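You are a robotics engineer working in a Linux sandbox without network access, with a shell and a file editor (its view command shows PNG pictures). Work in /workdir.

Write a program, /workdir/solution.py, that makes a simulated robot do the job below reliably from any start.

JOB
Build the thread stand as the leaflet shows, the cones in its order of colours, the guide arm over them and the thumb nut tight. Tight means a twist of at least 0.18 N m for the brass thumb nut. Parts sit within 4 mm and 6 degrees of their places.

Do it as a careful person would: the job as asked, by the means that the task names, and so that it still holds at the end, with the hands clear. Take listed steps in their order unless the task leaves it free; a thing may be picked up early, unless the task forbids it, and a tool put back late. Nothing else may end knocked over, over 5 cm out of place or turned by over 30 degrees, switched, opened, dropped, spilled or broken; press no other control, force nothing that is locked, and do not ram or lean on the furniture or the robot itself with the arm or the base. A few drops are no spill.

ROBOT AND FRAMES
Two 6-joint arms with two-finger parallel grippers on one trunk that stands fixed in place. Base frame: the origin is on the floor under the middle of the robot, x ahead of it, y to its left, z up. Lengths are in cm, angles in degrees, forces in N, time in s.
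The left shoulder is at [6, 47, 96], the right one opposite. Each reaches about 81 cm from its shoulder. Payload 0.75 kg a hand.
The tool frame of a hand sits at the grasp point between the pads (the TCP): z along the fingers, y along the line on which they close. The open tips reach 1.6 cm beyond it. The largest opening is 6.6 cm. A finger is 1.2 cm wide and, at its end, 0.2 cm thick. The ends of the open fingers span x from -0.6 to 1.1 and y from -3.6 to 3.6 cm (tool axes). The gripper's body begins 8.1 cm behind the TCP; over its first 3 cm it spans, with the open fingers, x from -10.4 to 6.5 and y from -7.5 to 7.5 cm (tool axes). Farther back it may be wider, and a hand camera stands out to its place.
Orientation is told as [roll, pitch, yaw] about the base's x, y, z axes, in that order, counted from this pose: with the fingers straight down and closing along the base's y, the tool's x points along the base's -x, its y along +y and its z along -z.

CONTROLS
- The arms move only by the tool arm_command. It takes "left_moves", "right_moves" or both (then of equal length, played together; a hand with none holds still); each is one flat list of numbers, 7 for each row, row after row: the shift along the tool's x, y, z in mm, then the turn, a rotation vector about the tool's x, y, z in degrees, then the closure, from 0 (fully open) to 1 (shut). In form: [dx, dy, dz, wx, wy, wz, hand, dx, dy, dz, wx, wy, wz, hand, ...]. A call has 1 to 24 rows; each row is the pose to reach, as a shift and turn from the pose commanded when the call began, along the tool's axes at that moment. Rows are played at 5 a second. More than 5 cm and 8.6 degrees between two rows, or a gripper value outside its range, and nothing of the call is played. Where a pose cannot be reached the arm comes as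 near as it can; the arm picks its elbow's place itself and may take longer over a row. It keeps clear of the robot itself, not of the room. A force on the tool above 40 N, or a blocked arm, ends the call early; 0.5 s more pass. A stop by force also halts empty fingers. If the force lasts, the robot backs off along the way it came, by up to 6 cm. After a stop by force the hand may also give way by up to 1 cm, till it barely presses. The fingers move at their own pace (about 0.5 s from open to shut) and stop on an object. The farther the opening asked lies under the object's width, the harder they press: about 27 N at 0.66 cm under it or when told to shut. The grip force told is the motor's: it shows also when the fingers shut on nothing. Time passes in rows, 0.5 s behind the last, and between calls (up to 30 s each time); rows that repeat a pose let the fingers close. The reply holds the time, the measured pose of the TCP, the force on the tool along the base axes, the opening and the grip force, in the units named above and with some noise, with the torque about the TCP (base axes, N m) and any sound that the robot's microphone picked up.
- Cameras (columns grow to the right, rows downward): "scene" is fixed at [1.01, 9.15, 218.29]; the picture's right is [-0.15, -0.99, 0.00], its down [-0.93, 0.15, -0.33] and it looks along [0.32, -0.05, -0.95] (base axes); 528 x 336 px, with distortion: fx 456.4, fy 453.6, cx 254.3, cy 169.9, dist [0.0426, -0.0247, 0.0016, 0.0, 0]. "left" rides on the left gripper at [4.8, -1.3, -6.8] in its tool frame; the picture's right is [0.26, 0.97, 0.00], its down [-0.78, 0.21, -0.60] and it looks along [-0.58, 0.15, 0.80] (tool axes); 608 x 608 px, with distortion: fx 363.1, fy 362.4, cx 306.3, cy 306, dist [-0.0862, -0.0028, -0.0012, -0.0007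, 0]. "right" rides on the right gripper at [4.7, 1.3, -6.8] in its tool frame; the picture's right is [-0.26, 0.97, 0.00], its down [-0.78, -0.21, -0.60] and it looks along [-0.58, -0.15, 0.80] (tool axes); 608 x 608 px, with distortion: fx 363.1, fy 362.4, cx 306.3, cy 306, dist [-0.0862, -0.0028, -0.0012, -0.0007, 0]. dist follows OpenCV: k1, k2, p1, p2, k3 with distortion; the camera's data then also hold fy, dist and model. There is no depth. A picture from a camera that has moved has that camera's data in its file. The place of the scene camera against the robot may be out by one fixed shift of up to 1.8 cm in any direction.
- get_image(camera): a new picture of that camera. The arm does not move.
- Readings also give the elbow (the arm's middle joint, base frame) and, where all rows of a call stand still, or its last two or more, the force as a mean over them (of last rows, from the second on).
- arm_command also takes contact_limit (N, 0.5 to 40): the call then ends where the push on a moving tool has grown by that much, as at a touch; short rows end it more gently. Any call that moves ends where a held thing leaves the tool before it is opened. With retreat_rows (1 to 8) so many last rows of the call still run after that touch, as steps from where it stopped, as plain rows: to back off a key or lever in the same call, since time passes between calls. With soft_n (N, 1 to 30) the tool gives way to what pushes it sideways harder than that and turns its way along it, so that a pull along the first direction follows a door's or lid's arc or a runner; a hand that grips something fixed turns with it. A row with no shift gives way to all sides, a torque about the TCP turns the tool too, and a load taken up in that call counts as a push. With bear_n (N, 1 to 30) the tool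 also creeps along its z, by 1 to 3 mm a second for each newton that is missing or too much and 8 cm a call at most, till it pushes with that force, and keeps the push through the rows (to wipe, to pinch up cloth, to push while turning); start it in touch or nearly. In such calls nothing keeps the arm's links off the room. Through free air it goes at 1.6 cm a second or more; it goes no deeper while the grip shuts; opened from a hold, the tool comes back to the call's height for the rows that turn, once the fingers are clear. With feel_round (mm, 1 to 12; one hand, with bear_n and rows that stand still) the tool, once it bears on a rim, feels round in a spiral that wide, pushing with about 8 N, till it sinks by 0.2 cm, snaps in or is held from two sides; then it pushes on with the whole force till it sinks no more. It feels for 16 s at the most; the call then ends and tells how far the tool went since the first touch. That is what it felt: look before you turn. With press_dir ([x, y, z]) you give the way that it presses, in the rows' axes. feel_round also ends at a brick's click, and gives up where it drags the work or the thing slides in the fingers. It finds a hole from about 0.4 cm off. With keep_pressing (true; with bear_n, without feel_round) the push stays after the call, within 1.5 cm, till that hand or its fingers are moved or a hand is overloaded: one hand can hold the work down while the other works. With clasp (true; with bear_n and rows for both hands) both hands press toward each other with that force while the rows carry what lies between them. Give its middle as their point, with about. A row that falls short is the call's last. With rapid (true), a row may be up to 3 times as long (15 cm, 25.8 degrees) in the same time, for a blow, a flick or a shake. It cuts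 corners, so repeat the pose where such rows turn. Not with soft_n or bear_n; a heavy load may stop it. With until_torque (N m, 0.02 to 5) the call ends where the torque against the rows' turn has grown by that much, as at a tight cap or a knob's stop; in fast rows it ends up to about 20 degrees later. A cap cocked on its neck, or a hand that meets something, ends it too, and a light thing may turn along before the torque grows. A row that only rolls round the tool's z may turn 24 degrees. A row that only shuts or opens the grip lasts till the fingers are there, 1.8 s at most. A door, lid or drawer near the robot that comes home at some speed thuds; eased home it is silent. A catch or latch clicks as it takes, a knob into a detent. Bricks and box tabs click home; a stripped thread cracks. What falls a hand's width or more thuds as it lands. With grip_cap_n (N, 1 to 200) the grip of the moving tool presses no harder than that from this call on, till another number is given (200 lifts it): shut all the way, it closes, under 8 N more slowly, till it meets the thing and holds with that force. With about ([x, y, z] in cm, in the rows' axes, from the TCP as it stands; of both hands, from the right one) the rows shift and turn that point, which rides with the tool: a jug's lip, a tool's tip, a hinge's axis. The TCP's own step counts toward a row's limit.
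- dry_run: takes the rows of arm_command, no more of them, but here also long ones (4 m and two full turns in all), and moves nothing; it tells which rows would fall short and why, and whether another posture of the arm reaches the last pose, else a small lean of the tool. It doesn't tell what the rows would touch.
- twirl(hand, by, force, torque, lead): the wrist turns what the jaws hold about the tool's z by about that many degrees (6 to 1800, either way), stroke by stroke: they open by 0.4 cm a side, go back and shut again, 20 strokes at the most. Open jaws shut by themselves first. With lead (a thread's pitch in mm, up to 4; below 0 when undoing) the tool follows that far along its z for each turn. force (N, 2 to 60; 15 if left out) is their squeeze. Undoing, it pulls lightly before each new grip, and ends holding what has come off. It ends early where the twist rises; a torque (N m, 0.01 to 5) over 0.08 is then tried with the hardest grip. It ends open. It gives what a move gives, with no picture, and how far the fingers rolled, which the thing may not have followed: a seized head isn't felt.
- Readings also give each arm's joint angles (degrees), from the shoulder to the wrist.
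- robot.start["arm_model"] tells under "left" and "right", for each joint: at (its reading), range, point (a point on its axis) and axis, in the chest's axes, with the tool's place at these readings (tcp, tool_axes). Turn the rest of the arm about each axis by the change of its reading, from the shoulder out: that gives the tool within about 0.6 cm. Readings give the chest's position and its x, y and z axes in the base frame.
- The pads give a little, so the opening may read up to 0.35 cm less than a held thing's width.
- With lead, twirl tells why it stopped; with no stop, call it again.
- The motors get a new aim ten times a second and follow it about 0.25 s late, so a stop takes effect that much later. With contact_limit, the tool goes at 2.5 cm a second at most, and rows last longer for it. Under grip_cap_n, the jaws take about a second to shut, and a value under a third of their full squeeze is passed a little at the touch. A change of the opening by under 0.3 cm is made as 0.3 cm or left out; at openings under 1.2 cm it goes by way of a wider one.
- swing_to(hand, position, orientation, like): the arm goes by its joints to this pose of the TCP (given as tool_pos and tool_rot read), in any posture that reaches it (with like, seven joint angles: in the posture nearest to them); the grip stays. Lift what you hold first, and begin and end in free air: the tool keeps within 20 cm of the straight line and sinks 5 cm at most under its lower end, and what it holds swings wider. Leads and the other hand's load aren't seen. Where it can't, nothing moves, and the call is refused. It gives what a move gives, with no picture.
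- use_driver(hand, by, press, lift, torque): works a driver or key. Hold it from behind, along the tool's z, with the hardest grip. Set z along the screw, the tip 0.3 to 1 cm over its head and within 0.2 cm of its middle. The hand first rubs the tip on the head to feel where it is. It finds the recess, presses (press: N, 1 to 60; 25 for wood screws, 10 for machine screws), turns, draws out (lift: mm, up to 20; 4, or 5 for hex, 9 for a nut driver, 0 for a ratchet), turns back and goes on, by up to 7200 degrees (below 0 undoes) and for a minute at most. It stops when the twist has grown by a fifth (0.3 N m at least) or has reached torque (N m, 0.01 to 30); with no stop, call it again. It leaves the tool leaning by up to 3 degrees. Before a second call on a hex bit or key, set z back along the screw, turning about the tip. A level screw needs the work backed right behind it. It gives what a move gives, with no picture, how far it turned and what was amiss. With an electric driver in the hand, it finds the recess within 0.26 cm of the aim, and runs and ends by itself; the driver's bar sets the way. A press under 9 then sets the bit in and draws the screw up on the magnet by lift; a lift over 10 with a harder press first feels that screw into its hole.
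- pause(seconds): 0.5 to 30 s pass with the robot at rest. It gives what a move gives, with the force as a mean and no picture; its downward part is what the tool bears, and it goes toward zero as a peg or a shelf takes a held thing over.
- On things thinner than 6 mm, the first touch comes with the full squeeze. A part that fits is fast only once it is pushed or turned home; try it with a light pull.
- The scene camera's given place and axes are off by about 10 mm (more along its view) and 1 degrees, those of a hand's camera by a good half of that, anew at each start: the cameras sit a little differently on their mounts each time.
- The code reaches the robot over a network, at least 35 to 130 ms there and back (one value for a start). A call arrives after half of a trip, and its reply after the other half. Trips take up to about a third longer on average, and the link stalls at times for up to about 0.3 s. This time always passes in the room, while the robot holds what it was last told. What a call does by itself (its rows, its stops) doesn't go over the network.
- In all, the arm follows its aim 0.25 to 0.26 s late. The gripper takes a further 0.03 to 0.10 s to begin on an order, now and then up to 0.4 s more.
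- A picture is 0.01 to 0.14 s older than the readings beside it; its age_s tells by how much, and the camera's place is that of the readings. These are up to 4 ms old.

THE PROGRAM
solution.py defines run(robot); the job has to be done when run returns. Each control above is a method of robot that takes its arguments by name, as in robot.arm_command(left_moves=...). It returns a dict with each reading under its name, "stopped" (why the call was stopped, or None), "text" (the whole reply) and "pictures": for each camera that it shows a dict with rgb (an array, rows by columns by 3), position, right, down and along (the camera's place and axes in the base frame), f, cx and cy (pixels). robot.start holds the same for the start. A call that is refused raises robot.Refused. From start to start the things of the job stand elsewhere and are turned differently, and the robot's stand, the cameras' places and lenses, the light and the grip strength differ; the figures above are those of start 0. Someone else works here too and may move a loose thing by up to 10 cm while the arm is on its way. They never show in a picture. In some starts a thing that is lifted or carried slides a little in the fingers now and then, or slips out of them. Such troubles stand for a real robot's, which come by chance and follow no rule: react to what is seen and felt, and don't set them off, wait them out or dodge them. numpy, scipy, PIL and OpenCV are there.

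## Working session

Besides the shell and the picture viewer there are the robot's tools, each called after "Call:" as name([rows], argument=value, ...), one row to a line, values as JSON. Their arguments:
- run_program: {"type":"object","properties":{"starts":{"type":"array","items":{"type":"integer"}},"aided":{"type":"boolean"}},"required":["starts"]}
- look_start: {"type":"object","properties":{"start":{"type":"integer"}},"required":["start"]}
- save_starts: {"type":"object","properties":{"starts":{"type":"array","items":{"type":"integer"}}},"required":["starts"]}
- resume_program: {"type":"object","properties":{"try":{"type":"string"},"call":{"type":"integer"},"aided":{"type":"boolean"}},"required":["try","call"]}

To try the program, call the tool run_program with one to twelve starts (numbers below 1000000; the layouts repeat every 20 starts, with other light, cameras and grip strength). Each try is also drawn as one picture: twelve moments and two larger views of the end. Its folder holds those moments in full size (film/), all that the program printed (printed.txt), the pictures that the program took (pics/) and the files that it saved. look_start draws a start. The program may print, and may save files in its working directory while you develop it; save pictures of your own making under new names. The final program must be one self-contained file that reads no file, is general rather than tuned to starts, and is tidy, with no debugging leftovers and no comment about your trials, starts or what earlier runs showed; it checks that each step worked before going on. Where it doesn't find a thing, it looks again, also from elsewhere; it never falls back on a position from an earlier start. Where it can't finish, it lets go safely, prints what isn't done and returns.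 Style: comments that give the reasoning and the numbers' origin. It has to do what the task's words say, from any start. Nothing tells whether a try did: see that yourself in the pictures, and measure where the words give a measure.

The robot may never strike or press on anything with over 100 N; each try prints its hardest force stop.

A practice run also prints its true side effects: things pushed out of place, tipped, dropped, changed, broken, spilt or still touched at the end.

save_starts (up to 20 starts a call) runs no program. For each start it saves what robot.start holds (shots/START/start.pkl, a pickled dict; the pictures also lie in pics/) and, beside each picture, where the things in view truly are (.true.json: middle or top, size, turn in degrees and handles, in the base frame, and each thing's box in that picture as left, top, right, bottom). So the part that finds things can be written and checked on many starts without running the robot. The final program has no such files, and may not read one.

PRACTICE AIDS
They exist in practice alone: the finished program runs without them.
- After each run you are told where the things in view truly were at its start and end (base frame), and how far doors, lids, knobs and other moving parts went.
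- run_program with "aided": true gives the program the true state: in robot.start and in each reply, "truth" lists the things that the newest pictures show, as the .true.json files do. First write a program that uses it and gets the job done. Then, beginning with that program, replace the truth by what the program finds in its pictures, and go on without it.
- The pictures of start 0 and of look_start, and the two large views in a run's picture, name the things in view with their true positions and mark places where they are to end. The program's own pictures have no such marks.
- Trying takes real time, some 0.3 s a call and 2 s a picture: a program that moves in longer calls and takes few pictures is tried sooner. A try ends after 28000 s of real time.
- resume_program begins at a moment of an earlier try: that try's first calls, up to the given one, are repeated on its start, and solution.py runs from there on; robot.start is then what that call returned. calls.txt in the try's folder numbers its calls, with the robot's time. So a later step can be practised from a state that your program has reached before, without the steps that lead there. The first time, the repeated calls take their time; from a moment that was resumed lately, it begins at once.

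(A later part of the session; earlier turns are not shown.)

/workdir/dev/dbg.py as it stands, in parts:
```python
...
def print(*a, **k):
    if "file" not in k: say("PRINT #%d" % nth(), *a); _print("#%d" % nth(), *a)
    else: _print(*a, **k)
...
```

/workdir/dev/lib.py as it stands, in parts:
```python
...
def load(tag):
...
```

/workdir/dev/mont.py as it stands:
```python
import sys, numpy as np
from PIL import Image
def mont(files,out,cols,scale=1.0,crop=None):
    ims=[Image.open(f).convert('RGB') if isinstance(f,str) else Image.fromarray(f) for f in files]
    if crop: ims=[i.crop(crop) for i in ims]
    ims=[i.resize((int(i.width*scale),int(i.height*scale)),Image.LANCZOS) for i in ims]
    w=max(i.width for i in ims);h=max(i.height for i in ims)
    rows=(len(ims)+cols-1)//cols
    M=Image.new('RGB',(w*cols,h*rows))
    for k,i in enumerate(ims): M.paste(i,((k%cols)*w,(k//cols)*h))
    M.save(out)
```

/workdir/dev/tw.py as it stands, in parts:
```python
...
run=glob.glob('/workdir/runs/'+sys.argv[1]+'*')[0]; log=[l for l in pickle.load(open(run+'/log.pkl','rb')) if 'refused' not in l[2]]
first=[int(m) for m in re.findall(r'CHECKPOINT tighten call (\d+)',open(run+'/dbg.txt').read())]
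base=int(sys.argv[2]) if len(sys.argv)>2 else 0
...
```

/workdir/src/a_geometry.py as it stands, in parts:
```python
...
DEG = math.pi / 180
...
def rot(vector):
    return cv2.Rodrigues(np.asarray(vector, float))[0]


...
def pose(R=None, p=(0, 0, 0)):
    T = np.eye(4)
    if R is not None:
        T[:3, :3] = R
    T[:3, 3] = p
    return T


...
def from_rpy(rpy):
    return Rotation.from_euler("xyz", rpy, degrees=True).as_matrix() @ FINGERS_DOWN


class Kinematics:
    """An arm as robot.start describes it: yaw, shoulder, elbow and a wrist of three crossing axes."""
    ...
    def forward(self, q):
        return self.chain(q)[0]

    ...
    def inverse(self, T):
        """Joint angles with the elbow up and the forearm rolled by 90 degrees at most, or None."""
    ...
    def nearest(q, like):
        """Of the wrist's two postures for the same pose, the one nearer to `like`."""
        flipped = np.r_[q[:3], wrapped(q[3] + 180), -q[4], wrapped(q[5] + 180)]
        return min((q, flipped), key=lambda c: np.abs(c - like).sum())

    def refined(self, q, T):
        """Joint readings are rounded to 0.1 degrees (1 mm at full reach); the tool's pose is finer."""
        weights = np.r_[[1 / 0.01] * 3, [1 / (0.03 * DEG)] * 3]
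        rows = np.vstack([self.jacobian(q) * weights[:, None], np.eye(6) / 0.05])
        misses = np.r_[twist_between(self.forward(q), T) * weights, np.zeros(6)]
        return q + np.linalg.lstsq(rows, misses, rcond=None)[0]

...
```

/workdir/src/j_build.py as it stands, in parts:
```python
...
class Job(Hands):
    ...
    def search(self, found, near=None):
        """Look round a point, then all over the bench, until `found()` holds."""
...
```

```bash
cd /workdir/runs/017_start53; sed -n 593,745p dbg.txt | grep -v "^    o" | cut -c1-190 | head -80
```

```text
TAKE #521 mast17 [ 51.02 -34.13   0.59] right tilt 43 heading -2 grip [ 0.   0.  17.6] cost 1.4 cpu 273
   #522 swing r [36.  7. 98. -2. 43.  1.] miss [ 0.01  0.11 -0.64  0.62  0.09 -0.5 ]
   #523 swing r [ 23.  -0. 111. -33.  36.  46.] miss [-0.02 -0.06 -0.31  0.76 -0.02 -0.67]
   #524 open r 2.7 t1007 F[5.0, 0.6, -1.1] M[0.18, -0.12, 0.09] w2.67 g0
   #526 line r z24.8 miss [-0.15 -0.03  0.01] [0.11 0.01 0.05] t1009 F[1.0, 0.9, 4.7] M[-0.09, 0.19, -0.1] w2.67 g0
   #528 line r z19.1 miss [-0.    0.02 -0.12] [-0.1  -0.19  0.17] t1012 F[1.1, -0.2, 3.4] M[-0.14, 0.14, -0.17] w2.67 g0
   #530 open r 0.0 t1014 F[0.4, 1.4, 6.1] M[-0.1, 0.15, -0.18] w1.11 g33
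   #531 line r z24.2 miss [0.43 0.08 0.31] [ 0.04 -0.41  0.15] t1017 F[-0.8, -0.3, -5.9] M[0.05, -0.15, 0.1] w1.11 g33
   held #532 o232r+0.63/4/1.4 o233r+0.61/5/1.9 [0.4  0.02 0.95] pitch 42.2 roll -0.1 sd [0.17 0.06 0.15]
PUT #532 [51.31  0.38  1.02] heading 90 cost 1.3 watcher True
   #533 swing r [30. 24. 67. -2. 62. -3.] miss [-0.08  0.03  0.66 -0.26 -0.37  0.38]
   #534 swing r [ 36.  49.  35.  34.  74. -59.] miss [-0.14 -0.15  1.11 -0.05 -0.6  -0.17]
   held #536 o234r+0.62/3/1.0 o235l+0.73/3/0.7 [0.39 0.03 0.94] pitch 41.8 roll 0.1 sd [0.06 0.05 0.06]
  LINEUP #536 [-0.  0.  0.]
   #537 line r z24.2 miss [-0.04  0.17  0.23] [ 0.19 -0.24  0.06] t1028 F[-0.5, -1.6, 1.8] M[0.04, 0.08, 0.0] w1.11 g34
   #538 line r z24.2 miss [-0.03  0.19  0.52] [ 0.2  -0.27  0.04] t1029 F[8.1, 6.1, -2.0] M[-0.02, -0.01, 0.02] w1.11 g33
   #539 line r z24.2 miss [0.06 0.15 0.36] [ 0.19 -0.39  0.03] t1030 F[-1.3, -0.9, -5.7] M[0.16, -0.13, -0.09] w1.11 g33
   held #541 o236r+0.62/2/1.1 o237l+0.71/1/0.8 [0.37 0.03 0.95] pitch 41.8 roll 0.1 sd [0.05 0.05 0.05]
   #542 line r z24.2 miss [-0.04  0.16  0.12] [ 0.15 -0.15  0.11] t1034 F[16.0, 11.8, 2.9] M[-0.13, 0.15, 0.11] w1.11 g33
   #543 line r z24.2 miss [-0.04  0.16  0.09] [ 0.14 -0.14  0.11] t1035 F[12.6, 8.7, -0.5] M[0.01, 0.09, 0.08] w1.11 g33
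   #544 line r z24.2 miss [-0.04  0.16  0.06] [ 0.13 -0.13  0.12] t1036 F[11.4, 7.8, 0.3] M[-0.11, 0.1, 0.07] w1.11 g33
   held #546 o238r+0.63/2/0.9 o239l+0.71/1/0.4 [0.36 0.03 0.95] pitch 41.8 roll 0.1 sd [0.05 0.05 0.05]
   #547 line r z24.2 miss [-0.07  0.14 -0.06] [0.1  0.   0.15] t1040 F[10.1, 7.8, -0.6] M[-0.05, 0.06, 0.04] w1.11 g33
   #548 line r z24.2 miss [0.08 0.26 0.57] [ 0.26 -0.3   0.22] t1041 F[5.6, 4.0, 2.3] M[-0.16, 0.12, 0.1] w1.11 g33
   #549 line r z24.2 miss [0.09 0.23 0.58] [ 0.24 -0.32  0.21] t1043 F[-5.7, -3.1, -0.5] M[0.07, -0.14, -0.08] w1.11 g33
   held #551 o240r+0.63/2/1.0 o241l+0.72/1/0.5 [0.36 0.03 0.96] pitch 41.8 roll 0.1 sd [0.05 0.05 0.05]
   #552 line r z24.2 miss [0.01 0.07 0.42] [ 0.08 -0.23  0.4 ] t1047 F[-0.9, -1.4, -5.3] M[0.18, -0.11, -0.09] w1.11 g33
   #553 line r z24.2 miss [-0.06  0.09  0.16] [ 0.41 -0.22  0.37] t1048 F[-14.3, -11.1, -4.5] M[0.17, -0.12, -0.07] w1.11 g33
   #554 line r z24.2 miss [0.01 0.22 0.24] [ 0.51 -0.24  0.36] t1049 F[17.2, 12.0, 1.1] M[-0.21, 0.13, 0.14] w1.11 g33
   held #556 o242r+0.64/2/0.9 o243l+0.71/1/0.4 [0.36 0.03 0.96] pitch 41.8 roll 0.1 sd [0.05 0.05 0.05]
   #557 line r z22.9 miss [ 0.01 -0.1  -0.64] [-0.15  0.12  0.1 ] t1054 F[14.1, 11.1, 4.0] M[-0.42, 0.22, 0.09] w1.11 g33
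   held #559 o244r+0.61/3/1.1 o245l+0.71/2/1.6 [0.36 0.03 0.96] pitch 42.5 roll -0.1 sd [0.05 0.05 0.05]
   offset [ 0.11 -0.04  4.88] lean 0.4 yaw -0.4 entry 5.20 height 1.00
   #560 line r z22.5 miss [-0.02 -0.13 -1.03] [-0.45  0.33  0.4 ] t1058 F[12.9, 9.2, 5.8] M[-0.35, 0.32, 0.12] w1.11 g33
   held #562 o246r+0.61/3/1.8 o247l+0.72/2/1.9 [0.35 0.03 0.97] pitch 43.2 roll -0.5 sd [0.05 0.05 0.05]
   offset [ 0.12 -0.05  4.88] lean 0.2 yaw -0.8 entry 5.20 height 1.00
   #563 line r z24.8 miss [0.22 0.13 0.27] [ 0.09 -0.43  0.07] t1064 F[-13.9, -10.2, -5.3] M[0.16, -0.12, -0.13] w1.11 g33
ANEW #563 [-0.04  0.06  0.  ]
   #564 swing l [ 34.  32.  70.  22.  69. -40.] miss [ 0.3  -0.11  0.1  -0.42 -0.2   0.34]
   #565 swing l [ 21.  45.  61.  45.  76. -92.] miss [ 0.18  0.02 -0.2  -0.22  0.14  0.33]
   #565 open l 6.6 t1068 F[-12.2, 3.8, 0.6] M[0.07, -0.19, 0.16] w6.59 g0
   held #567 o248r+0.65/2/0.6 o249l+0.68/1/1.6 [0.34 0.04 0.98] pitch 43.3 roll -0.4 sd [0.06 0.05 0.06]
   now [-0.    0.07  0.  ] True
  LINEUP #567 [-0.  0.  0.]
   #568 line r z24.2 miss [0.23 0.21 0.36] [ 0.4  -0.29 -0.14] t1072 F[-3.8, -3.2, 0.1] M[0.04, -0.11, -0.14] w1.11 g33
   #569 line r z24.2 miss [0.32 0.23 0.42] [ 0.48 -0.51 -0.14] t1073 F[-7.6, -5.7, -2.2] M[-0.07, 0.17, 0.18] w1.11 g33
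   #570 line r z24.2 miss [-0.01  0.04  0.15] [ 0.12  0.07 -0.12] t1074 F[0.3, 0.5, -4.6] M[-0.14, 0.05, 0.08] w1.11 g34
   held #572 o250r+0.64/2/0.8 o251l+0.67/1/1.0 [0.33 0.04 0.98] pitch 43.3 roll -0.4 sd [0.06 0.05 0.06]
   #573 line r z24.2 miss [ 0.1  -0.07 -0.19] [-0.12  0.09 -0.16] t1078 F[7.3, 5.8, -1.1] M[0.03, -0.21, -0.11] w1.11 g33
   #574 line r z24.2 miss [-0.02  0.08  0.  ] [0.12 0.06 0.02] t1079 F[-13.7, -9.1, -3.9] M[0.07, -0.16, -0.1] w1.11 g33
   #575 line r z24.2 miss [-0.04  0.11 -0.01] [ 0.13  0.08 -0.07] t1081 F[-8.3, -7.2, -1.7] M[-0.07, -0.01, 0.02] w1.11 g33
   held #577 o252r+0.65/2/0.9 o253l+0.68/1/1.1 [0.32 0.05 0.99] pitch 43.3 roll -0.3 sd [0.06 0.05 0.07]
   #578 line r z24.2 miss [0.18 0.06 0.07] [ 0.08 -0.31  0.15] t1084 F[3.9, 3.5, -2.7] M[0.15, -0.12, -0.1] w1.11 g33
   #579 line r z24.2 miss [-0.06  0.06 -0.07] [ 0.15  0.15 -0.14] t1086 F[-15.4, -10.6, -3.5] M[0.15, -0.11, -0.14] w1.11 g33
   #580 line r z24.2 miss [-0.15  0.18  0.12] [ 0.16  0.32 -0.06] t1087 F[6.6, 5.3, -1.1] M[-0.04, 0.05, 0.08] w1.11 g33
   held #582 o254r+0.65/2/0.9 o255l+0.68/1/1.2 [0.31 0.05 0.99] pitch 43.4 roll -0.3 sd [0.07 0.05 0.07]
   #583 line r z24.2 miss [ 0.01  0.09 -0.02] [0.02 0.04 0.07] t1091 F[-12.8, -7.9, -2.0] M[0.04, -0.22, -0.12] w1.11 g33
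   #584 line r z24.2 miss [0.02 0.09 0.06] [ 0.09 -0.05  0.15] t1092 F[-14.4, -10.0, -4.4] M[0.05, -0.21, -0.14] w1.11 g32
   #585 line r z24.2 miss [0.01 0.07 0.04] [ 0.03 -0.04  0.1 ] t1093 F[-10.2, -7.0, -2.1] M[-0.07, 0.01, 0.02] w1.11 g33
   held #587 o256r+0.64/2/1.0 o257l+0.68/1/1.0 [0.31 0.05 0.99] pitch 43.4 roll -0.2 sd [0.07 0.05 0.07]
   #588 line r z22.9 miss [-0.36 -0.17 -0.87] [-0.36  0.68  0.25] t1097 F[14.9, 9.9, 3.0] M[-0.39, 0.13, 0.1] w1.11 g33
   held #590 o258r+0.66/3/0.9 o259l+0.69/1/1.2 [0.29 0.04 0.99] pitch 43.8 roll -0.0 sd [0.12 0.05 0.11]
   offset [0.63 0.13 5.14] lean 1.0 yaw -0.6 entry 5.20 height 1.00
   #591 line r z24.7 miss [ 0.07 -0.15  0.23] [-0.14 -0.    0.14] t1102 F[-14.7, -9.6, -4.2] M[0.19, -0.13, -0.09] w1.11 g33
  LINEUP #591 [0.01 0.13 0.  ]
   #592 line r z24.2 miss [-0.13 -0.14 -0.34] [-0.28  0.23  0.54] t1103 F[-6.0, -2.6, -0.1] M[0.05, -0.22, -0.15] w1.11 g33
   #593 line r z24.2 miss [0.08 0.06 0.13] [ 0.12 -0.4   0.11] t1104 F[-6.2, -4.9, -1.2] M[-0.01, -0.12, -0.08] w1.11 g33
   #594 line r z24.2 miss [0.05 0.03 0.24] [ 0.03 -0.29 -0.06] t1106 F[1.1, 0.7, -5.1] M[0.11, -0.1, -0.11] w1.11 g33
   held #596 o260r+0.64/2/0.8 o261l+0.68/1/0.6 [0.29 0.04 0.99] pitch 43.8 roll 0.0 sd [0.12 0.05 0.11]
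   #597 line r z24.2 miss [0.11 0.11 0.19] [ 0.09 -0.27  0.09] t1109 F[16.0, 12.2, 1.9] M[-0.14, 0.13, 0.13] w1.11 g33
   #598 line r z24.2 miss [0.1  0.16 0.3 ] [ 0.18 -0.2   0.05] t1110 F[-8.4, -6.3, -1.4] M[-0.09, -0.02, 0.05] w1.11 g33
   #599 line r z24.2 miss [0.09 0.13 0.28] [ 0.12 -0.2   0.05] t1112 F[-7.5, -6.8, -2.0] M[-0.09, -0.01, 0.02] w1.11 g32
   held #601 o262r+0.64/2/0.7 o263l+0.68/1/0.7 [0.28 0.04 1.  ] pitch 43.8 roll 0.1 sd [0.11 0.05 0.11]
   #602 line r z24.2 miss [-0.08  0.15  0.05] [ 0.18  0.16 -0.  ] t1115 F[4.6, 3.9, -2.4] M[0.04, 0.02, 0.0] w1.11 g33
   #603 line r z24.2 miss [-0.08  0.14 -0.  ] [0.2  0.14 0.07] t1116 F[-11.4, -7.5, -2.9] M[0.04, -0.13, -0.12] w1.11 g34
   #604 line r z24.2 miss [-0.08  0.13 -0.  ] [0.2  0.14 0.07] t1118 F[-10.0, -6.8, -1.7] M[0.01, -0.1, -0.05] w1.11 g33
   held #606 o264r+0.65/2/0.7 o265l+0.69/1/0.7 [0.28 0.04 1.01] pitch 43.7 roll 0.1 sd [0.11 0.05 0.11]
   #607 line r z24.2 miss [ 0.07  0.06 -0.11] [ 0.11 -0.06  0.14] t1121 F[9.2, 5.5, -0.9] M[-0.14, 0.13, 0.13] w1.11 g33
   #608 line r z24.2 miss [-0.32 -0.08 -0.23] [-0.3   0.51  0.11] t1123 F[-4.1, -3.3, 0.0] M[-0.21, 0.15, 0.11] w1.11 g33
   #609 line r z24.2 miss [-0.14  0.01  0.06] [-0.08  0.09  0.01] t1124 F[-1.8, -2.0, 0.8] M[0.0, -0.06, -0.01] w1.11 g33
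```

```bash
cd /workdir/dev; export OMP_NUM_THREADS=1 OPENBLAS_NUM_THREADS=1; head -20 lib.py; N=30 timeout 500 python ep.py 017_start53 mast 531 -v 2>&1 | cut -c1-200 | head -40; python - <<'E'
import glob,os
print(sorted(int(os.path.basename(f)[:-4]) for f in glob.glob('/workdir/runs/017_start53/snap/*.pkl') if 515<int(os.path.basename(f)[:-4])<700))
E
```

```text
import glob,pickle,os,sys,time,json
from PIL import Image
SRC=sorted(glob.glob('/workdir/src/*.py'))
for _f in SRC: exec(compile(open(_f).read(),_f,'exec'))
from mont import mont
np.set_printoptions(precision=2,suppress=True,linewidth=170)
def rundir(tag): return sorted(glob.glob(f'/workdir/runs/{tag}'+('' if 'start' in tag else '*')))[0]
def load(tag):
    d=rundir(tag); log=pickle.load(open(d+'/log.pkl','rb'))
    files=sorted(glob.glob(d+'/pics/*.png'),key=lambda f:int(os.path.basename(f).split('_')[0]))
    files=[f for f in files if not os.path.basename(f).startswith('000')]; k=0
    for c in log[0][2].get('pictures',{}): log[0][2]['pictures'][c]['file']=f'{d}/pics/000_{c}.png'
    for name,kw,r in log[1:]:
        for c,p in (r.get('pictures') or {}).items():
            if k<len(files): p['file']=files[k]
            k+=1
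    return log
def withrgb(p):
    p=dict(p); p['rgb']=np.array(Image.open(p['file']).convert('RGB')); return p
def overlay(shot,scale=1,crop=None,extra=()):
   531 err [-0.1  -0.09 -0.05] lean 0.2/1 held [0.4  0.02 0.95] p42.2 r-0.1 sd [0.17 0.06 0.15] r+ 0.61/5/1.9 
   534 err [ 0.07 -0.09 -0.08] lean 0.3/0 held [0.39 0.03 0.94] p41.8 r0.1 sd [0.06 0.05 0.06] r+ 0.62/3/1.0 l+ 0.73/3/0.7 
   539 err [ 0.1  -0.02 -0.13] lean 0.3/0 held [0.37 0.03 0.95] p41.8 r0.1 sd [0.05 0.05 0.05] r+ 0.62/2/1.1 l+ 0.71/1/0.8 
   544 err [ 0.04 -0.01 -0.08] lean 0.0/0 held [0.36 0.03 0.95] p41.8 r0.1 sd [0.05 0.05 0.05] r+ 0.63/2/0.9 l+ 0.71/1/0.4 
   549 err [ 0.05 -0.04 -0.03] lean 0.2/0 held [0.36 0.03 0.96] p41.8 r0.1 sd [0.05 0.05 0.05] r+ 0.63/2/1.0 l+ 0.72/1/0.5 
   554 err [ 0.02 -0.07 -0.03] lean 0.3/0 held [0.36 0.03 0.96] p41.8 r0.1 sd [0.05 0.05 0.05] r+ 0.64/2/0.9 l+ 0.71/1/0.4 
   557 err [ 0.11 -0.08 -0.04] lean 0.4/0 held [0.36 0.03 0.96] p42.5 r-0.1 sd [0.05 0.05 0.05] r+ 0.61/3/1.1 l+ 0.71/2/1.6 
   560 err [ 0.11 -0.02 -0.04] lean 0.2/0 held [0.35 0.03 0.97] p43.2 r-0.5 sd [0.05 0.05 0.05] r+ 0.61/3/1.8 l+ 0.72/2/1.9 
   565 err [ 0.07  0.01 -0.03] lean 0.2/0 held [0.34 0.04 0.98] p43.3 r-0.4 sd [0.06 0.05 0.06] r+ 0.65/2/0.6 l+ 0.68/1/1.6 
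   570 err [-0.01  0.03 -0.11] lean 0.3/1 held [0.33 0.04 0.98] p43.3 r-0.4 sd [0.06 0.05 0.06] r+ 0.64/2/0.8 l+ 0.67/1/1.0 
   575 err [ 0.03  0.05 -0.05] lean 0.3/1 held [0.32 0.05 0.99] p43.3 r-0.3 sd [0.06 0.05 0.07] r+ 0.65/2/0.9 l+ 0.68/1/1.1 
   580 err [-0.03  0.01 -0.13] lean 0.5/1 held [0.31 0.05 0.99] p43.4 r-0.3 sd [0.07 0.05 0.07] r+ 0.65/2/0.9 l+ 0.68/1/1.2 
   585 err [-0.03 -0.02 -0.01] lean 0.1/1 held [0.31 0.05 0.99] p43.4 r-0.2 sd [0.07 0.05 0.07] r+ 0.64/2/1.0 l+ 0.68/1/1.0 
   588 err [ 0.04 -0.1  -0.08] lean 1.0/1 held [0.29 0.04 0.99] p43.8 r-0.0 sd [0.12 0.05 0.11] r+ 0.66/3/0.9 l+ 0.69/1/1.2 
   594 err [-0.01 -0.07 -0.06] lean 0.2/1 held [0.29 0.04 0.99] p43.8 r0.0 sd [0.12 0.05 0.11] r+ 0.64/2/0.8 l+ 0.68/1/0.6 
   599 err [ 0.03 -0.02 -0.06] lean 0.1/1 held [0.28 0.04 1.  ] p43.8 r0.1 sd [0.11 0.05 0.11] r+ 0.64/2/0.7 l+ 0.68/1/0.7 
   604 err [ 0.03 -0.01 -0.04] lean 0.3/1 held [0.28 0.04 1.01] p43.7 r0.1 sd [0.11 0.05 0.11] r+ 0.65/2/0.7 l+ 0.69/1/0.7 
   609 err [ 0.    0.05 -0.02] lean 0.3/1 held [0.27 0.04 1.02] p43.7 r0.1 sd [0.11 0.05 0.11] r+ 0.65/2/0.7 l+ 0.69/1/0.5 
   612 err [ 0.04 -0.04 -0.1 ] lean 0.8/1 held [0.27 0.04 1.01] p44.2 r0.2 sd [0.14 0.05 0.13] r+ 0.66/3/0.9 l+ 0.70/2/1.0 
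   618 err [ 0.06  0.04 -0.08] lean 0.3/1 held [0.25 0.04 1.02] p44.1 r0.2 sd [0.13 0.05 0.13] r+ 0.66/2/0.5 l+ 0.68/1/0.6 
   622 err [-0.01  0.03 -0.08] lean 0.3/1 held [0.24 0.04 1.03] p44.0 r0.3 sd [0.13 0.05 0.12] r+ 0.65/2/0.5 l+ 0.69/1/0.6 
   627 err [ 0.06  0.02 -0.01] lean 0.7/1 held [0.23 0.04 1.04] p43.9 r0.3 sd [0.13 0.05 0.12] r+ 0.65/2/0.6 l+ 0.69/1/0.7 
   632 err [ 0.    0.02 -0.07] lean 0.5/1 held [0.23 0.04 1.05] p43.8 r0.3 sd [0.13 0.05 0.12] r+ 0.65/2/0.5 l+ 0.69/1/0.6 
   635 err [ 0.04  0.09 -0.1 ] lean 1.0/1 held [0.22 0.03 1.05] p44.1 r0.3 sd [0.14 0.05 0.14] r+ 0.66/3/1.0 l+ 0.68/2/0.7 
   641 err [ 0.04  0.13 -0.05] lean 0.4/1 held [0.22 0.03 1.05] p44.0 r0.4 sd [0.13 0.05 0.13] r+ 0.63/2/0.6 l+ 0.68/1/0.9 
   646 err [ 0.    0.12 -0.05] lean 0.5/1 held [0.21 0.03 1.06] p43.9 r0.4 sd [0.13 0.05 0.13] r+ 0.64/2/0.6 l+ 0.68/1/0.6 
   651 err [-0.01  0.18 -0.03] lean 0.6/1 held [0.21 0.03 1.07] p43.7 r0.4 sd [0.13 0.05 0.13] r+ 0.64/2/0.9 l+ 0.68/1/0.7 
   656 err [-0.    0.14 -0.05] lean 0.9/1 held [0.2  0.03 1.08] p43.6 r0.4 sd [0.13 0.05 0.13] r+ 0.65/2/1.0 l+ 0.69/1/0.7 
   659 err [ 0.05  0.15 -0.12] lean 0.9/1 held [0.2  0.03 1.07] p44.0 r0.5 sd [0.14 0.05 0.14] r+ 0.65/3/1.1 l+ 0.68/2/0.7 
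   665 err [ 0.    0.15 -0.1 ] lean 0.6/1 held [0.19 0.03 1.08] p43.9 r0.5 sd [0.14 0.05 0.13] r+ 0.65/2/0.9 l+ 0.69/1/0.6 
017_start53 mast 531 n 29 mean [ 0.03  0.02 -0.06 -0.29] max [0.11 0.18 0.13 0.87] bad 0 sd [0.07 0.06 0.06]
[531, 534, 539, 544, 549, 554, 557, 560, 565, 570, 575, 580, 585, 588, 594, 599, 604, 609, 612, 618, 622, 627, 632, 635, 641, 646, 651, 656, 659, 665, 670, 673, 678, 681, 685, 690, 695, 698]
```

```bash
cd /workdir/runs; cat > ../dev/ent.py <<'E'
import sys,glob,re
# usage: ent.py runglob entry   : offsets after each push at a seat with that entry height
for d in sorted(glob.glob('/workdir/runs/'+sys.argv[1]+'*')):
    try: L=open(d+'/dbg.txt').read().splitlines()
    except: continue
    print(d[14:]); line=''; put=''
    for l in L:
        if l.startswith('PUT'): put=l
        if ' line ' in l: line=l
        if l.startswith('   offset') and 'entry '+sys.argv[2] in l:
            if put: print(' ',put); put=''
            m=re.search(r'#(\d+) line (\w) z(\S+) miss (\[.*?\]) (\[.*?\]).*(F\[.*?\])',line)
            print('   ',m[1],m[3],l[10:l.index('entry')],'miss',m[4],m[6])
E
python ../dev/ent.py 017 5.20 | cut -c1-150 | head -150
```

```text
017_start41
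  PUT #506 [50.75 -4.8   1.02] heading 0 cost 0.7 watcher True
    530 22.8 [0.01 0.   4.52] lean 0.2 yaw -0.1  miss [-0.02 -0.05 -0.25] F[12.1, 14.2, 1.8]
    533 19.3 [ 0.06 -0.02  1.15] lean 0.3 yaw -0.2  miss [-0.13 -0.04 -0.39] F[1.6, 1.4, 3.5]
    537 27.5 [ 0.04 -0.08  0.93] lean 0.2 yaw -0.6  miss [ 0.05  0.02 -0.08] F[-11.5, -14.1, -4.8]
  PUT #624 [50.56 -4.75 22.41] heading 43 cost 0.2 watcher True
    1188 27.7 [ 0.04 -0.05  0.95] lean 0.6 yaw -5.0  miss [-0.05  0.05  0.1 ] F[-0.8, -0.9, -4.4]
017_start42
  PUT #466 [55.46 -4.92  1.02] heading -0 cost 1.1 watcher True
    490 22.8 [-0.04  0.04  3.96] lean 0.1 yaw -0.0  miss [ 0.08 -0.04  0.32] F[13.7, 15.5, 1.0]
    493 19.3 [0.   0.08 0.95] lean 0.2 yaw 0.2  miss [ 0.04 -0.16 -0.15] F[2.4, 5.0, 3.9]
    497 27.2 [0.   0.06 0.95] lean 0.2 yaw 0.6  miss [0.05 0.02 0.14] F[-8.6, -10.0, -4.2]
  PUT #630 [55.46 -4.88 22.45] heading 40 cost 0.5 watcher True
    693 29.3 [0.04 0.03 0.98] lean 0.4 yaw -0.2  miss [-0.02 -0.02  0.3 ] F[-0.2, -0.7, -4.6]
017_start44
017_start47
  PUT #488 [50.81 -4.72  1.01] heading 0 cost 0.7 watcher True
    497 22.8 [-0.01  0.05  4.25] lean 0.2 yaw 0.4  miss [ 0.   -0.09  0.02] F[11.8, 14.3, 1.7]
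    500 19.3 [0.03 0.06 0.97] lean 0.2 yaw 0.4  miss [-0.05 -0.09 -0.24] F[-3.7, -6.2, 2.7]
    504 27.4 [0.04 0.07 0.9 ] lean 0.2 yaw 0.8  miss [0.01 0.05 0.02] F[-10.2, -13.2, -5.0]
  PUT #560 [50.69 -4.74 22.43] heading 43 cost 0.4 watcher True
    738 27.7 [-0.    0.02  0.96] lean 0.3 yaw 1.1  miss [0.09 0.1  0.47] F[-0.4, 0.2, -5.2]
017_start48
  PUT #544 [50.25 -0.2   1.01] heading 90 cost 1.5 watcher True
    565 22.8 [0.04 0.08 4.92] lean 0.4 yaw -0.2  miss [-0.05 -0.05 -0.56] F[15.2, 11.8, 4.5]
    568 22.4 [-0.01  0.03  3.88] lean 0.4 yaw -0.2  miss [0.01 0.09 0.03] F[5.0, 3.3, 2.5]
    571 19.3 [0.02 0.01 0.94] lean 0.3 yaw -0.2  miss [-0.05  0.09 -0.12] F[5.6, 4.2, 5.4]
    575 27.0 [0.   0.02 0.94] lean 0.2 yaw -0.6  miss [-0.07 -0.01 -0.01] F[-14.3, -11.5, -5.5]
  PUT #668 [50.1  -0.12 22.43] heading -47 cost 0.5 watcher True
    836 27.7 [0.04 0.   0.96] lean 0.2 yaw 2.8  miss [-0.18 -0.07 -0.16] F[-2.1, -1.1, -5.3]
017_start50
  PUT #517 [50.6  -0.36  1.03] heading 90 cost 1.4 watcher True
    539 22.8 [-0.32 -0.2   5.18] lean 0.1 yaw 0.1  miss [ 0.14 -0.05 -0.82] F[15.0, 9.5, 5.3]
    563 22.8 [-0.04 -0.15  4.75] lean 0.3 yaw 0.1  miss [-0.06 -0.02 -0.41] F[16.1, 10.4, 1.1]
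    566 19.3 [-0.05 -0.27  1.18] lean 0.5 yaw -0.2  miss [-0.04  0.03 -0.38] F[2.9, 1.2, 2.3]
    570 27.3 [-0.03 -0.24  0.89] lean 0.9 yaw -0.8  miss [ 0.03  0.12 -0.2 ] F[-15.4, -10.2, -5.2]
  PUT #653 [50.42 -0.13 22.43] heading 47 cost 0.4 watcher True
    854 27.7 [0.04 0.01 0.96] lean 0.4 yaw -2.5  miss [-0.01  0.16  0.37] F[-0.6, -1.4, -5.9]
017_start51
017_start53
  PUT #532 [51.31  0.38  1.02] heading 90 cost 1.3 watcher True
    557 22.9 [ 0.11 -0.04  4.88] lean 0.4 yaw -0.4  miss [ 0.01 -0.1  -0.64] F[14.1, 11.1, 4.0]
    560 22.5 [ 0.12 -0.05  4.88] lean 0.2 yaw -0.8  miss [-0.02 -0.13 -1.03] F[12.9, 9.2, 5.8]
    588 22.9 [0.63 0.13 5.14] lean 1.0 yaw -0.6  miss [-0.36 -0.17 -0.87] F[14.9, 9.9, 3.0]
    612 22.8 [0.58 0.21 5.12] lean 0.8 yaw -0.8  miss [-0.34 -0.17 -0.89] F[14.6, 9.8, 4.6]
    635 22.8 [0.6  0.09 5.13] lean 1.0 yaw -0.4  miss [-0.41 -0.23 -0.9 ] F[13.9, 9.5, 4.6]
    659 22.8 [0.5  0.14 5.1 ] lean 0.9 yaw -0.7  miss [-0.43 -0.18 -0.84] F[14.7, 9.8, 5.1]
    681 22.8 [0.75 0.08 5.11] lean 0.8 yaw -0.8  miss [-0.48 -0.15 -0.84] F[15.3, 9.8, 4.6]
  PUT #687 [51.34  0.38  1.02] heading 0 cost 1.5 watcher True
    701 22.9 [0.02 0.26 5.09] lean 0.4 yaw -0.1  miss [-0.16 -0.36 -0.85] F[7.5, 13.2, 5.1]
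    725 22.9 [0.2  0.17 5.08] lean 0.5 yaw 0.1  miss [-0.14 -0.22 -0.82] F[8.6, 13.9, 4.2]
    749 22.9 [0.08 0.26 5.09] lean 0.6 yaw 0.4  miss [-0.22 -0.28 -0.84] F[4.0, 5.7, 6.3]
    758 22.9 [0.22 0.04 5.09] lean 0.2 yaw 0.6  miss [-0.38 -0.21 -0.86] F[3.6, 8.1, 8.8]
    770 22.9 [ 0.25 -0.24  4.92] lean 0.4 yaw 0.0  miss [-0.33  0.09 -0.67] F[8.3, 13.1, 2.4]
    773 22.5 [ 0.29 -0.24  4.88] lean 0.5 yaw 0.2  miss [-0.49  0.05 -1.04] F[1.7, 3.1, 6.9]
    797 22.8 [0.31 0.22 5.09] lean 0.4 yaw 0.4  miss [-0.4  -0.15 -0.85] F[5.2, 8.8, 9.8]
  PUT #805 [51.34  0.37  1.02] heading 0 cost 1.5 watcher True
    812 22.8 [0.09 0.13 5.09] lean 0.1 yaw 0.6  miss [-0.31 -0.16 -0.88] F[-0.1, 4.3, 7.3]
    829 22.8 [0.37 0.23 5.1 ] lean 0.8 yaw 0.1  miss [-0.32 -0.28 -0.88] F[0.6, 2.8, 5.4]
    843 22.8 [0.13 0.36 5.13] lean 0.6 yaw 0.3  miss [-0.37 -0.33 -0.88] F[2.3, 5.2, 6.3]
    867 22.8 [0.31 0.07 5.12] lean 0.1 yaw 0.3  miss [-0.55 -0.14 -0.89] F[3.5, 8.5, 9.5]
    889 22.8 [-0.05 -0.08  5.11] lean 0.4 yaw 0.3  miss [-0.38 -0.1  -0.88] F[3.0, 6.5, 7.4]
    898 22.8 [0.06 0.09 5.1 ] lean 0.6 yaw 0.2  miss [-0.48 -0.03 -0.87] F[4.0, 6.2, 9.7]
  PUT #1162 [51.34  0.38  1.02] heading 90 cost 1.3 watcher True
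    1187 22.6 [ 0.58 -0.03  5.13] lean 1.0 yaw -0.7  miss [-0.31 -0.01 -0.88] F[14.3, 8.6, 5.2]
    1215 22.6 [0.6  0.13 5.14] lean 1.0 yaw -0.5  miss [-0.41 -0.1  -0.9 ] F[10.3, 7.5, 3.0]
    1239 22.6 [0.52 0.25 5.14] lean 0.6 yaw -0.7  miss [-0.32 -0.16 -0.86] F[15.3, 9.4, 5.3]
    1261 22.6 [ 0.77 -0.13  5.14] lean 1.0 yaw -0.5  miss [-0.61  0.01 -0.9 ] F[13.6, 10.6, 4.5]
    1285 22.6 [0.6  0.05 5.14] lean 1.1 yaw -0.4  miss [-0.52 -0.05 -0.88] F[13.6, 9.9, 3.1]
    1304 22.6 [ 0.76 -0.05  5.12] lean 0.9 yaw -0.4  miss [-0.42 -0.03 -0.85] F[14.7, 9.8, 4.6]
  PUT #1442 [51.36  0.4   1.02] heading 90 cost 1.3 watcher True
    1466 23.0 [0.44 0.   5.12] lean 0.6 yaw -0.7  miss [-0.25 -0.08 -0.86] F[13.7, 8.8, 7.1]
    1489 23.0 [0.4  0.25 5.14] lean 0.7 yaw -0.5  miss [-0.17 -0.19 -0.86] F[13.9, 8.0, 6.6]
    1513 23.0 [0.46 0.4  5.14] lean 0.9 yaw -0.4  miss [-0.22 -0.29 -0.9 ] F[11.3, 7.4, 4.6]
    1537 23.0 [ 0.44 -0.    5.17] lean 0.8 yaw -0.1  miss [-0.26 -0.18 -0.96] F[6.8, 5.4, 2.6]
    1557 23.0 [0.28 0.11 5.11] lean 0.5 yaw -0.6  miss [-0.19 -0.15 -0.87] F[13.7, 9.2, 8.0]
    1566 22.9 [0.55 0.05 5.12] lean 0.8 yaw -0.2  miss [-0.22 -0.15 -0.9 ] F[9.1, 4.9, 4.1]
  PUT #1573 [51.37  0.39  1.02] heading 0 cost 1.5 watcher True
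    1604 23.0 [ 0.04 -0.05  4.83] lean 0.4 yaw -0.3  miss [-0.23 -0.04 -0.61] F[8.4, 11.6, 6.6]
    1607 22.6 [ 0.06 -0.04  4.83] lean 0.5 yaw 0.1  miss [-0.51 -0.11 -0.97] F[6.8, 10.6, 6.8]
    1636 23.0 [ 0.14 -0.14  4.87] lean 0.6 yaw 0.2  miss [-0.35  0.07 -0.59] F[3.6, 6.8, 9.6]
    1639 22.5 [ 0.13 -0.11  4.87] lean 0.5 yaw 0.6  miss [-0.54 -0.02 -1.02] F[3.5, 6.4, 4.2]
    1658 22.9 [-0.01  0.11  5.11] lean 0.1 yaw 0.3  miss [-0.41 -0.08 -0.89] F[0.9, 1.9, 6.0]
    1672 22.9 [0.25 0.07 5.09] lean 0.1 yaw 0.7  miss [-0.61 -0.14 -0.87] F[4.7, 9.7, 12.6]
    1696 22.9 [ 0.02 -0.03  5.04] lean 0.5 yaw 0.3  miss [-0.61 -0.09 -0.84] F[5.9, 9.4, 11.5]
    1699 22.5 [ 0.02 -0.04  5.08] lean 0.7 yaw 0.5  miss [-0.58 -0.14 -1.24] F[1.0, 2.3, 7.6]
    1723 22.8 [0.06 0.13 5.08] lean 0.3 yaw 0.2  miss [-0.23 -0.06 -0.86] F[0.2, 4.4, 6.3]
  PUT #1735 [51.37  0.36  1.02] heading 0 cost 2.2 watcher True
    1759 22.8 [-0.01 -0.1   4.27] lean 0.1 yaw 0.0  miss [-0.04  0.09 -0.06] F[1.6, 3.1, 2.4]
    1762 19.3 [ 0.07 -0.09  0.91] lean 0.2 yaw 0.1  miss [-0.08  0.06 -0.2 ] F[-1.5, -0.5, 2.9]
    1766 27.3 [ 0.05 -0.12  0.87] lean 0.3 yaw -0.2  miss [-0.04 -0.04  0.95] F[-0.1, -1.8, -4.6]
  PUT #1892 [ 34.8 -15.6   0. ] heading 90 cost 0.3 watcher False
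    1866 20.9 [ 0.01 -0.02  0.98] lean 1.4 yaw 0.9  miss [ 0.14 -0.24 -1.85] F[-10.0, -9.4, 8.7]
```

```bash
cd /workdir/dev; cat > jl.py <<'E'
from lib import *
# usage: jl.py run a b side : joint moves and lags per call
log=[l for l in load(sys.argv[1]) if 'refused' not in l[2]]; a,b=int(sys.argv[2]),int(sys.argv[3]); side=sys.argv[4]
kin=Kinematics(log[0][2],side); T=None; q0=None; c=None
for n,(name,kw,r) in enumerate(log[:b+1]):
    if side+'_width' not in r: continue
    q=np.array(r[side+'_joint angles'])[Kinematics.JOINTS]; q=kin.refined(q,pose(from_rpy(r[side+'_tool_rot']),r[side+'_tool_pos']))
    mine=False
    if name=='swing_to' and kw['hand']==side: c1=np.array(kw['like'])[Kinematics.JOINTS]; mine=True; rows=0
    elif name=='arm_command' and side+'_moves' in kw and c is not None:
        R=np.reshape(kw[side+'_moves'],(-1,7)); T=kin.forward(c)@pose(rot(R[-1,3:6]*DEG),R[-1,:3]/10); c1=kin.nearest(kin.inverse(T),c); mine=True; rows=len(R)
    if mine:
        if n>=a: print(n,rows,'dc',c1-c,'dq',q-q0,'lag',c1-q)
        c=c1
    elif n>=a and np.abs(q-q0).max()>0.02: print(n,'creep',q-q0)
    q0=q
E
python jl.py 017_start53 534 612 right | cut -c1-170; sed -n '/^class Kinematics/,/^class Lens/p' ../src/a_geometry.py
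```

```text
534 12 dc [  6.48  24.75 -32.38  36.34  12.25 -55.81] dq [  6.43  24.75 -32.    36.3   12.02 -56.33] lag [ 0.15 -0.25 -1.51  0.35  0.58  0.09]
537 3 dc [ 0.01  0.25  2.66  0.24 -1.96 -1.57] dq [ 0.02  0.79  0.82  0.25 -0.86 -1.27] lag [ 0.13 -0.79  0.33  0.34 -0.52 -0.21]
538 3 dc [-0.01 -2.62  0.21 -0.01 -0.14 -0.07] dq [-0.02 -0.06  0.65  0.15 -0.44 -0.39] lag [ 0.14 -3.35 -0.11  0.18 -0.23  0.1 ]
539 2 dc [-0.01 -0.02 -0.42 -0.33  0.28  0.44] dq [ 0.04  0.07 -0.42 -0.03  0.34  0.3 ] lag [ 0.09 -3.45 -0.11 -0.11 -0.29  0.24]
542 2 dc [-0.03 -0.04  0.56  0.13 -0.33 -0.57] dq [-0.01 -0.25  0.14 -0.02 -0.09 -0.1 ] lag [ 0.07 -3.24  0.31  0.03 -0.53 -0.22]
543 2 dc [-0.01 -0.08  0.11  0.32 -0.02 -0.02] dq [-0.   -0.02 -0.01  0.    0.01  0.01] lag [ 0.06 -3.3   0.43  0.35 -0.56 -0.26]
544 2 dc [-0.01 -0.02  0.05 -0.   -0.02 -0.02] dq [ 0.   -0.04  0.02 -0.    0.    0.01] lag [ 0.05 -3.28  0.47  0.35 -0.59 -0.29]
547 2 dc [-0.02 -0.03  0.11 -0.   -0.02 -0.08] dq [ 0.01 -0.15  0.08 -0.02 -0.03 -0.02] lag [ 0.01 -3.17  0.49  0.37 -0.58 -0.35]
548 3 dc [-0.01  2.5   0.08  0.04 -0.01 -0.02] dq [-0.02 -0.18  1.49  0.23 -0.82 -0.54] lag [ 0.01 -0.48 -0.92  0.18  0.23  0.17]
549 2 dc [-0.01 -0.02 -0.36 -0.33  0.15  0.33] dq [ 0.01  0.07 -0.09  0.03  0.02  0.01] lag [-0.   -0.57 -1.19 -0.19  0.36  0.49]
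552 3 dc [-0.01 -2.51  0.02 -0.    0.01 -0.03] dq [ 0.06  0.1  -0.47 -0.06  0.03  0.33] lag [-0.08 -3.19 -0.7  -0.13  0.34  0.13]
553 3 dc [-0.01  2.48 -0.32 -0.04  0.26 -0.01] dq [ 0.1   0.82 -2.21 -0.63  1.28  1.01] lag [-0.19 -1.53  1.2   0.46 -0.68 -0.89]
554 3 dc [-0.1  -2.48  0.8   0.35 -0.45 -0.38] dq [-0.03 -0.41  0.91  0.04 -0.31 -0.3 ] lag [-0.26 -3.6   1.1   0.77 -0.81 -0.97]
557 4 dc [ 0.07 -0.34  3.16  0.63 -2.34 -2.01] dq [ 0.04 -0.8   2.7   0.95 -1.97 -1.77] lag [-0.23 -3.14  1.55  0.45 -1.18 -1.21]
560 4 dc [-0.24 -0.45  1.94  1.03 -1.45 -1.57] dq [-0.16 -1.29  2.88  1.15 -2.   -1.58] lag [-0.31 -2.3   0.61  0.34 -0.64 -1.19]
563 5 dc [-0.01  1.85 -3.63 -1.02  2.45  2.87] dq [-0.18  0.22 -2.28 -0.35  1.82  1.56] lag [-0.14 -0.66 -0.74 -0.33 -0.01  0.13]
564 creep [-0.03  0.04 -0.11  0.01  0.05  0.01]
565 creep [-0.02  0.04 -0.08  0.03 -0.01 -0.06]
568 2 dc [-0.14  0.35  1.38  1.14 -0.05 -2.06] dq [-0.03  0.37  0.47  0.44  0.07 -1.39] lag [-0.2  -0.76  0.35  0.34 -0.17 -0.5 ]
569 2 dc [-0.11 -0.04 -0.84  0.03 -0.03  0.6 ] dq [ 0.01  0.19 -0.28 -0.02  0.25  0.21] lag [-0.32 -0.99 -0.21  0.39 -0.45 -0.11]
570 3 dc [-0.   -2.63 -0.03  0.01 -0.58 -0.61] dq [-0.01 -0.08 -0.2   0.04 -0.33 -0.26] lag [-0.32 -3.55 -0.04  0.35 -0.7  -0.47]
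573 2 dc [-0.01  0.13  0.64  0.12  0.58  0.47] dq [-0.02 -0.24 -0.03  0.3   0.2  -0.03] lag [-0.31 -3.18  0.63  0.17 -0.32  0.02]
574 3 dc [-0.08  2.52 -0.81 -0.4  -0.02 -0.02] dq [-0.06  0.22 -0.18 -0.25  0.02  0.17] lag [-0.32 -0.88 -0.01  0.02 -0.37 -0.17]
575 2 dc [-0.01  0.01  0.02  0.34 -0.02 -0.5 ] dq [-0.04  0.04 -0.09  0.02  0.11 -0.09] lag [-0.29 -0.91  0.09  0.34 -0.5  -0.58]
578 3 dc [ 0.06 -2.36  0.65  0.09  0.14  0.43] dq [ 0.01 -0.02  0.22  0.26 -0.01  0.24] lag [-0.24 -3.25  0.52  0.17 -0.35 -0.38]
579 3 dc [-0.02  2.43 -0.74 -0.3  -0.   -0.48] dq [ 0.01  0.29 -0.84 -0.28  0.36 -0.11] lag [-0.27 -1.11  0.63  0.16 -0.71 -0.76]
580 3 dc [-0.1  -2.41  0.69  0.27 -0.46 -0.03] dq [-0.09 -0.4   1.1   0.1  -0.65 -0.55] lag [-0.29 -3.11  0.21  0.33 -0.52 -0.24]
583 3 dc [ 0.05  2.4  -0.5   0.1   0.41  0.34] dq [ 0.   -0.   -0.13  0.25  0.2   0.3 ] lag [-0.24 -0.71 -0.16  0.18 -0.32 -0.2 ]
584 2 dc [-0.01 -0.02  0.05 -0.01  0.08  0.03] dq [ 0.01  0.19 -0.25 -0.07  0.09  0.19] lag [-0.26 -0.92  0.15  0.25 -0.33 -0.36]
585 2 dc [-0.01  0.04 -0.08 -0.01 -0.02 -0.28] dq [-0.02  0.02 -0.03  0.07  0.02 -0.08] lag [-0.25 -0.9   0.09  0.16 -0.37 -0.56]
588 6 dc [-0.05 -2.23  2.83  0.73 -2.22 -1.73] dq [ 0.03 -0.19  1.38  0.38 -1.65 -1.16] lag [-0.34 -2.94  1.54  0.51 -0.94 -1.12]
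591 4 dc [-0.01  2.22 -3.56 -0.92  1.92  2.07] dq [ 0.01  0.18 -1.69 -0.21  0.79  1.09] lag [-0.36 -0.9  -0.33 -0.2   0.18 -0.14]
592 2 dc [-0.15  0.39  0.25  0.72  0.52 -0.02] dq [-0.02  0.16 -0.36  0.28  0.75  0.38] lag [-0.49 -0.66  0.28  0.24 -0.04 -0.54]
593 2 dc [-0.01  0.15 -0.06  0.02  0.19 -0.54] dq [-0.13  0.87 -0.92  0.06  0.98  0.05] lag [-0.37 -1.38  1.13  0.21 -0.82 -1.13]
594 3 dc [ 0.11 -2.52  0.55  0.01 -0.53 -0.04] dq [-0.01 -0.05  0.35  0.17 -0.24 -0.44] lag [-0.24 -3.85  1.33  0.05 -1.12 -0.73]
597 2 dc [-0.04  0.06  0.03 -0.15  0.43 -0.02] dq [-0.   -0.39  0.61  0.01 -0.18 -0.07] lag [-0.28 -3.4   0.75 -0.11 -0.51 -0.67]
598 3 dc [-0.02  2.3  -0.3  -0.01 -0.01  0.14] dq [ 0.01 -0.09  0.34 -0.05 -0.18 -0.2 ] lag [-0.32 -1.01  0.11 -0.08 -0.35 -0.34]
599 2 dc [-0.01 -0.02  0.05 -0.01 -0.02 -0.02] dq [-0.01  0.04 -0.07  0.06  0.   -0.01] lag [-0.32 -1.07  0.23 -0.14 -0.37 -0.35]
602 3 dc [-0.01 -2.2  -0.15 -0.04  0.17  0.04] dq [ 0.02  0.12 -0.74 -0.35  0.4   0.19] lag [-0.34 -3.39  0.83  0.17 -0.61 -0.51]
603 3 dc [-0.03  2.28 -0.11  0.12  0.03  0.04] dq [ 0.02  0.05 -0.2  -0.08  0.09  0.2 ] lag [-0.39 -1.16  0.92  0.37 -0.67 -0.67]
604 2 dc [-0.01 -0.02  0.04 -0.   -0.02 -0.27] dq [ 0.01  0.01 -0.01  0.   -0.01  0.  ] lag [-0.41 -1.18  0.96  0.37 -0.68 -0.94]
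607 3 dc [-0.01 -2.13 -0.19 -0.05  0.2   0.25] dq [ 0.03  0.03 -0.27  0.05  0.32  0.3 ] lag [-0.45 -3.34  1.04  0.27 -0.8  -1.  ]
608 3 dc [-0.13  2.23 -0.03 -0.01 -0.44 -0.22] dq [-0.12  0.03 -0.1   0.19 -0.41 -0.54] lag [-0.46 -1.14  1.12  0.07 -0.83 -0.68]
609 2 dc [ 0.09 -0.01  0.28 -0.08  0.39  0.08] dq [-0.02  0.33 -0.16  0.03  0.3   0.1 ] lag [-0.35 -1.48  1.56 -0.04 -0.74 -0.7 ]
612 6 dc [-0.01 -2.11  2.52  0.68 -2.18 -1.73] dq [ 0.   -0.83  2.53  0.54 -2.08 -1.17] lag [-0.36 -2.76  1.54  0.1  -0.84 -1.26]
class Kinematics:
    """An arm as robot.start describes it: yaw, shoulder, elbow and a wrist of three crossing axes."""
    JOINTS = [0, 1, 3, 4, 5, 6]  # the third of the seven readings has no range

    def __init__(self, start, side):
        model = start["arm_model"][side]
        chest = pose(np.array(start["chest axes"], float).T, start["chest position"])
        self.points = apply(chest, np.array(model["point"])[self.JOINTS])
        self.axes = unit(np.array(model["axis"])[self.JOINTS] @ chest[:3, :3].T)
        self.range = np.array(model["range"], float)[self.JOINTS]
        u, _, vt = np.linalg.svd(np.array(model["tool_axes"]).T)
        self.tool = chest @ pose(u @ vt, model["tcp"])
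        self.tool, self.points, self.axes = self.chain(-np.array(model["at"], float)[self.JOINTS])
        self.shoulder = self.points[1]
        upper, fore = self.points[2] - self.points[1], self.points[4] - self.points[2]
        self.upper, self.fore = np.linalg.norm(upper), np.linalg.norm(fore)
        self.upper_lean = math.atan2(upper[0], upper[2])
        self.hand = np.linalg.norm(self.tool[:3, 3] - self.points[4])
        self.signs = np.sign(self.axes[[0, 3, 5], 2])

    def chain(self, q):
        """The tool's pose, and a point on each joint's axis with that axis."""
        R, p, points, axes = np.eye(3), np.zeros(3), np.empty((6, 3)), np.empty((6, 3))
        for j in range(6):
            points[j], axes[j] = R @ self.points[j] + p, R @ self.axes[j]
            R = R @ rot(self.axes[j] * q[j] * DEG)
            p = points[j] - R @ self.points[j]
        return pose(R, p) @ self.tool, points, axes

    def forward(self, q):
        return self.chain(q)[0]

    def jacobian(self, q):
        """The tool's twist for one degree of each joint."""
        T, points, axes = self.chain(q)
        return np.vstack([np.cross(axes, T[:3, 3] - points).T, axes.T]) * DEG

    def inverse(self, T):
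        """Joint angles with the elbow up and the forearm rolled by 90 degrees at most, or None."""
        w = T[:3, 3] - self.hand * T[:3, 2] - self.shoulder
        d = np.linalg.norm(w)
        if not 5 < d < self.upper + self.fore - 0.02:
            return None
        yaw, lean = math.atan2(w[1], w[0]), math.atan2(math.hypot(w[0], w[1]), w[2])
        shoulder = lean - math.acos((self.upper ** 2 + d * d - self.fore ** 2) / (2 * self.upper * d)) - self.upper_lean
        fore = lean + math.acos((self.fore ** 2 + d * d - self.upper ** 2) / (2 * self.fore * d))
        M = (rot(UP * yaw) @ rot([0, fore, 0])).T @ T[:3, :3] @ self.tool[:3, :3].T
        s = math.copysign(1, M[0, 2])
        wrist = math.atan2(s * M[1, 2], s * M[0, 2]), s * math.acos(np.clip(M[2, 2], -1, 1)), math.atan2(s * M[2, 1], -s * M[2, 0])
        return np.degrees([yaw * self.signs[0], shoulder, fore - shoulder,
                           wrist[0] * self.signs[1], wrist[1], wrist[2] * self.signs[2]])

    @staticmethod
    def nearest(q, like):
        """Of the wrist's two postures for the same pose, the one nearer to `like`."""
        flipped = np.r_[q[:3], wrapped(q[3] + 180), -q[4], wrapped(q[5] + 180)]
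        return min((q, flipped), key=lambda c: np.abs(c - like).sum())

    def refined(self, q, T):
        """Joint readings are rounded to 0.1 degrees (1 mm at full reach); the tool's pose is finer."""
        weights = np.r_[[1 / 0.01] * 3, [1 / (0.03 * DEG)] * 3]
        rows = np.vstack([self.jacobian(q) * weights[:, None], np.eye(6) / 0.05])
        misses = np.r_[twist_between(self.forward(q), T) * weights, np.zeros(6)]
        return q + np.linalg.lstsq(rows, misses, rcond=None)[0]

    def levers(self, q):
        """Gravity's lever (m) about each joint, summed over the elbow, the wrist and the hand."""
        T, points, axes = self.chain(q)
        masses = np.array([points[2], points[4], points[4] + 8 * T[:3, 2]])
        arms = np.cross(masses[None] - points[:, None], -UP) @ axes[:, :, None]
        return (arms[..., 0] * (np.arange(6)[:, None] < [2, 3, 6])).sum(1) / 100


class Lens:
```

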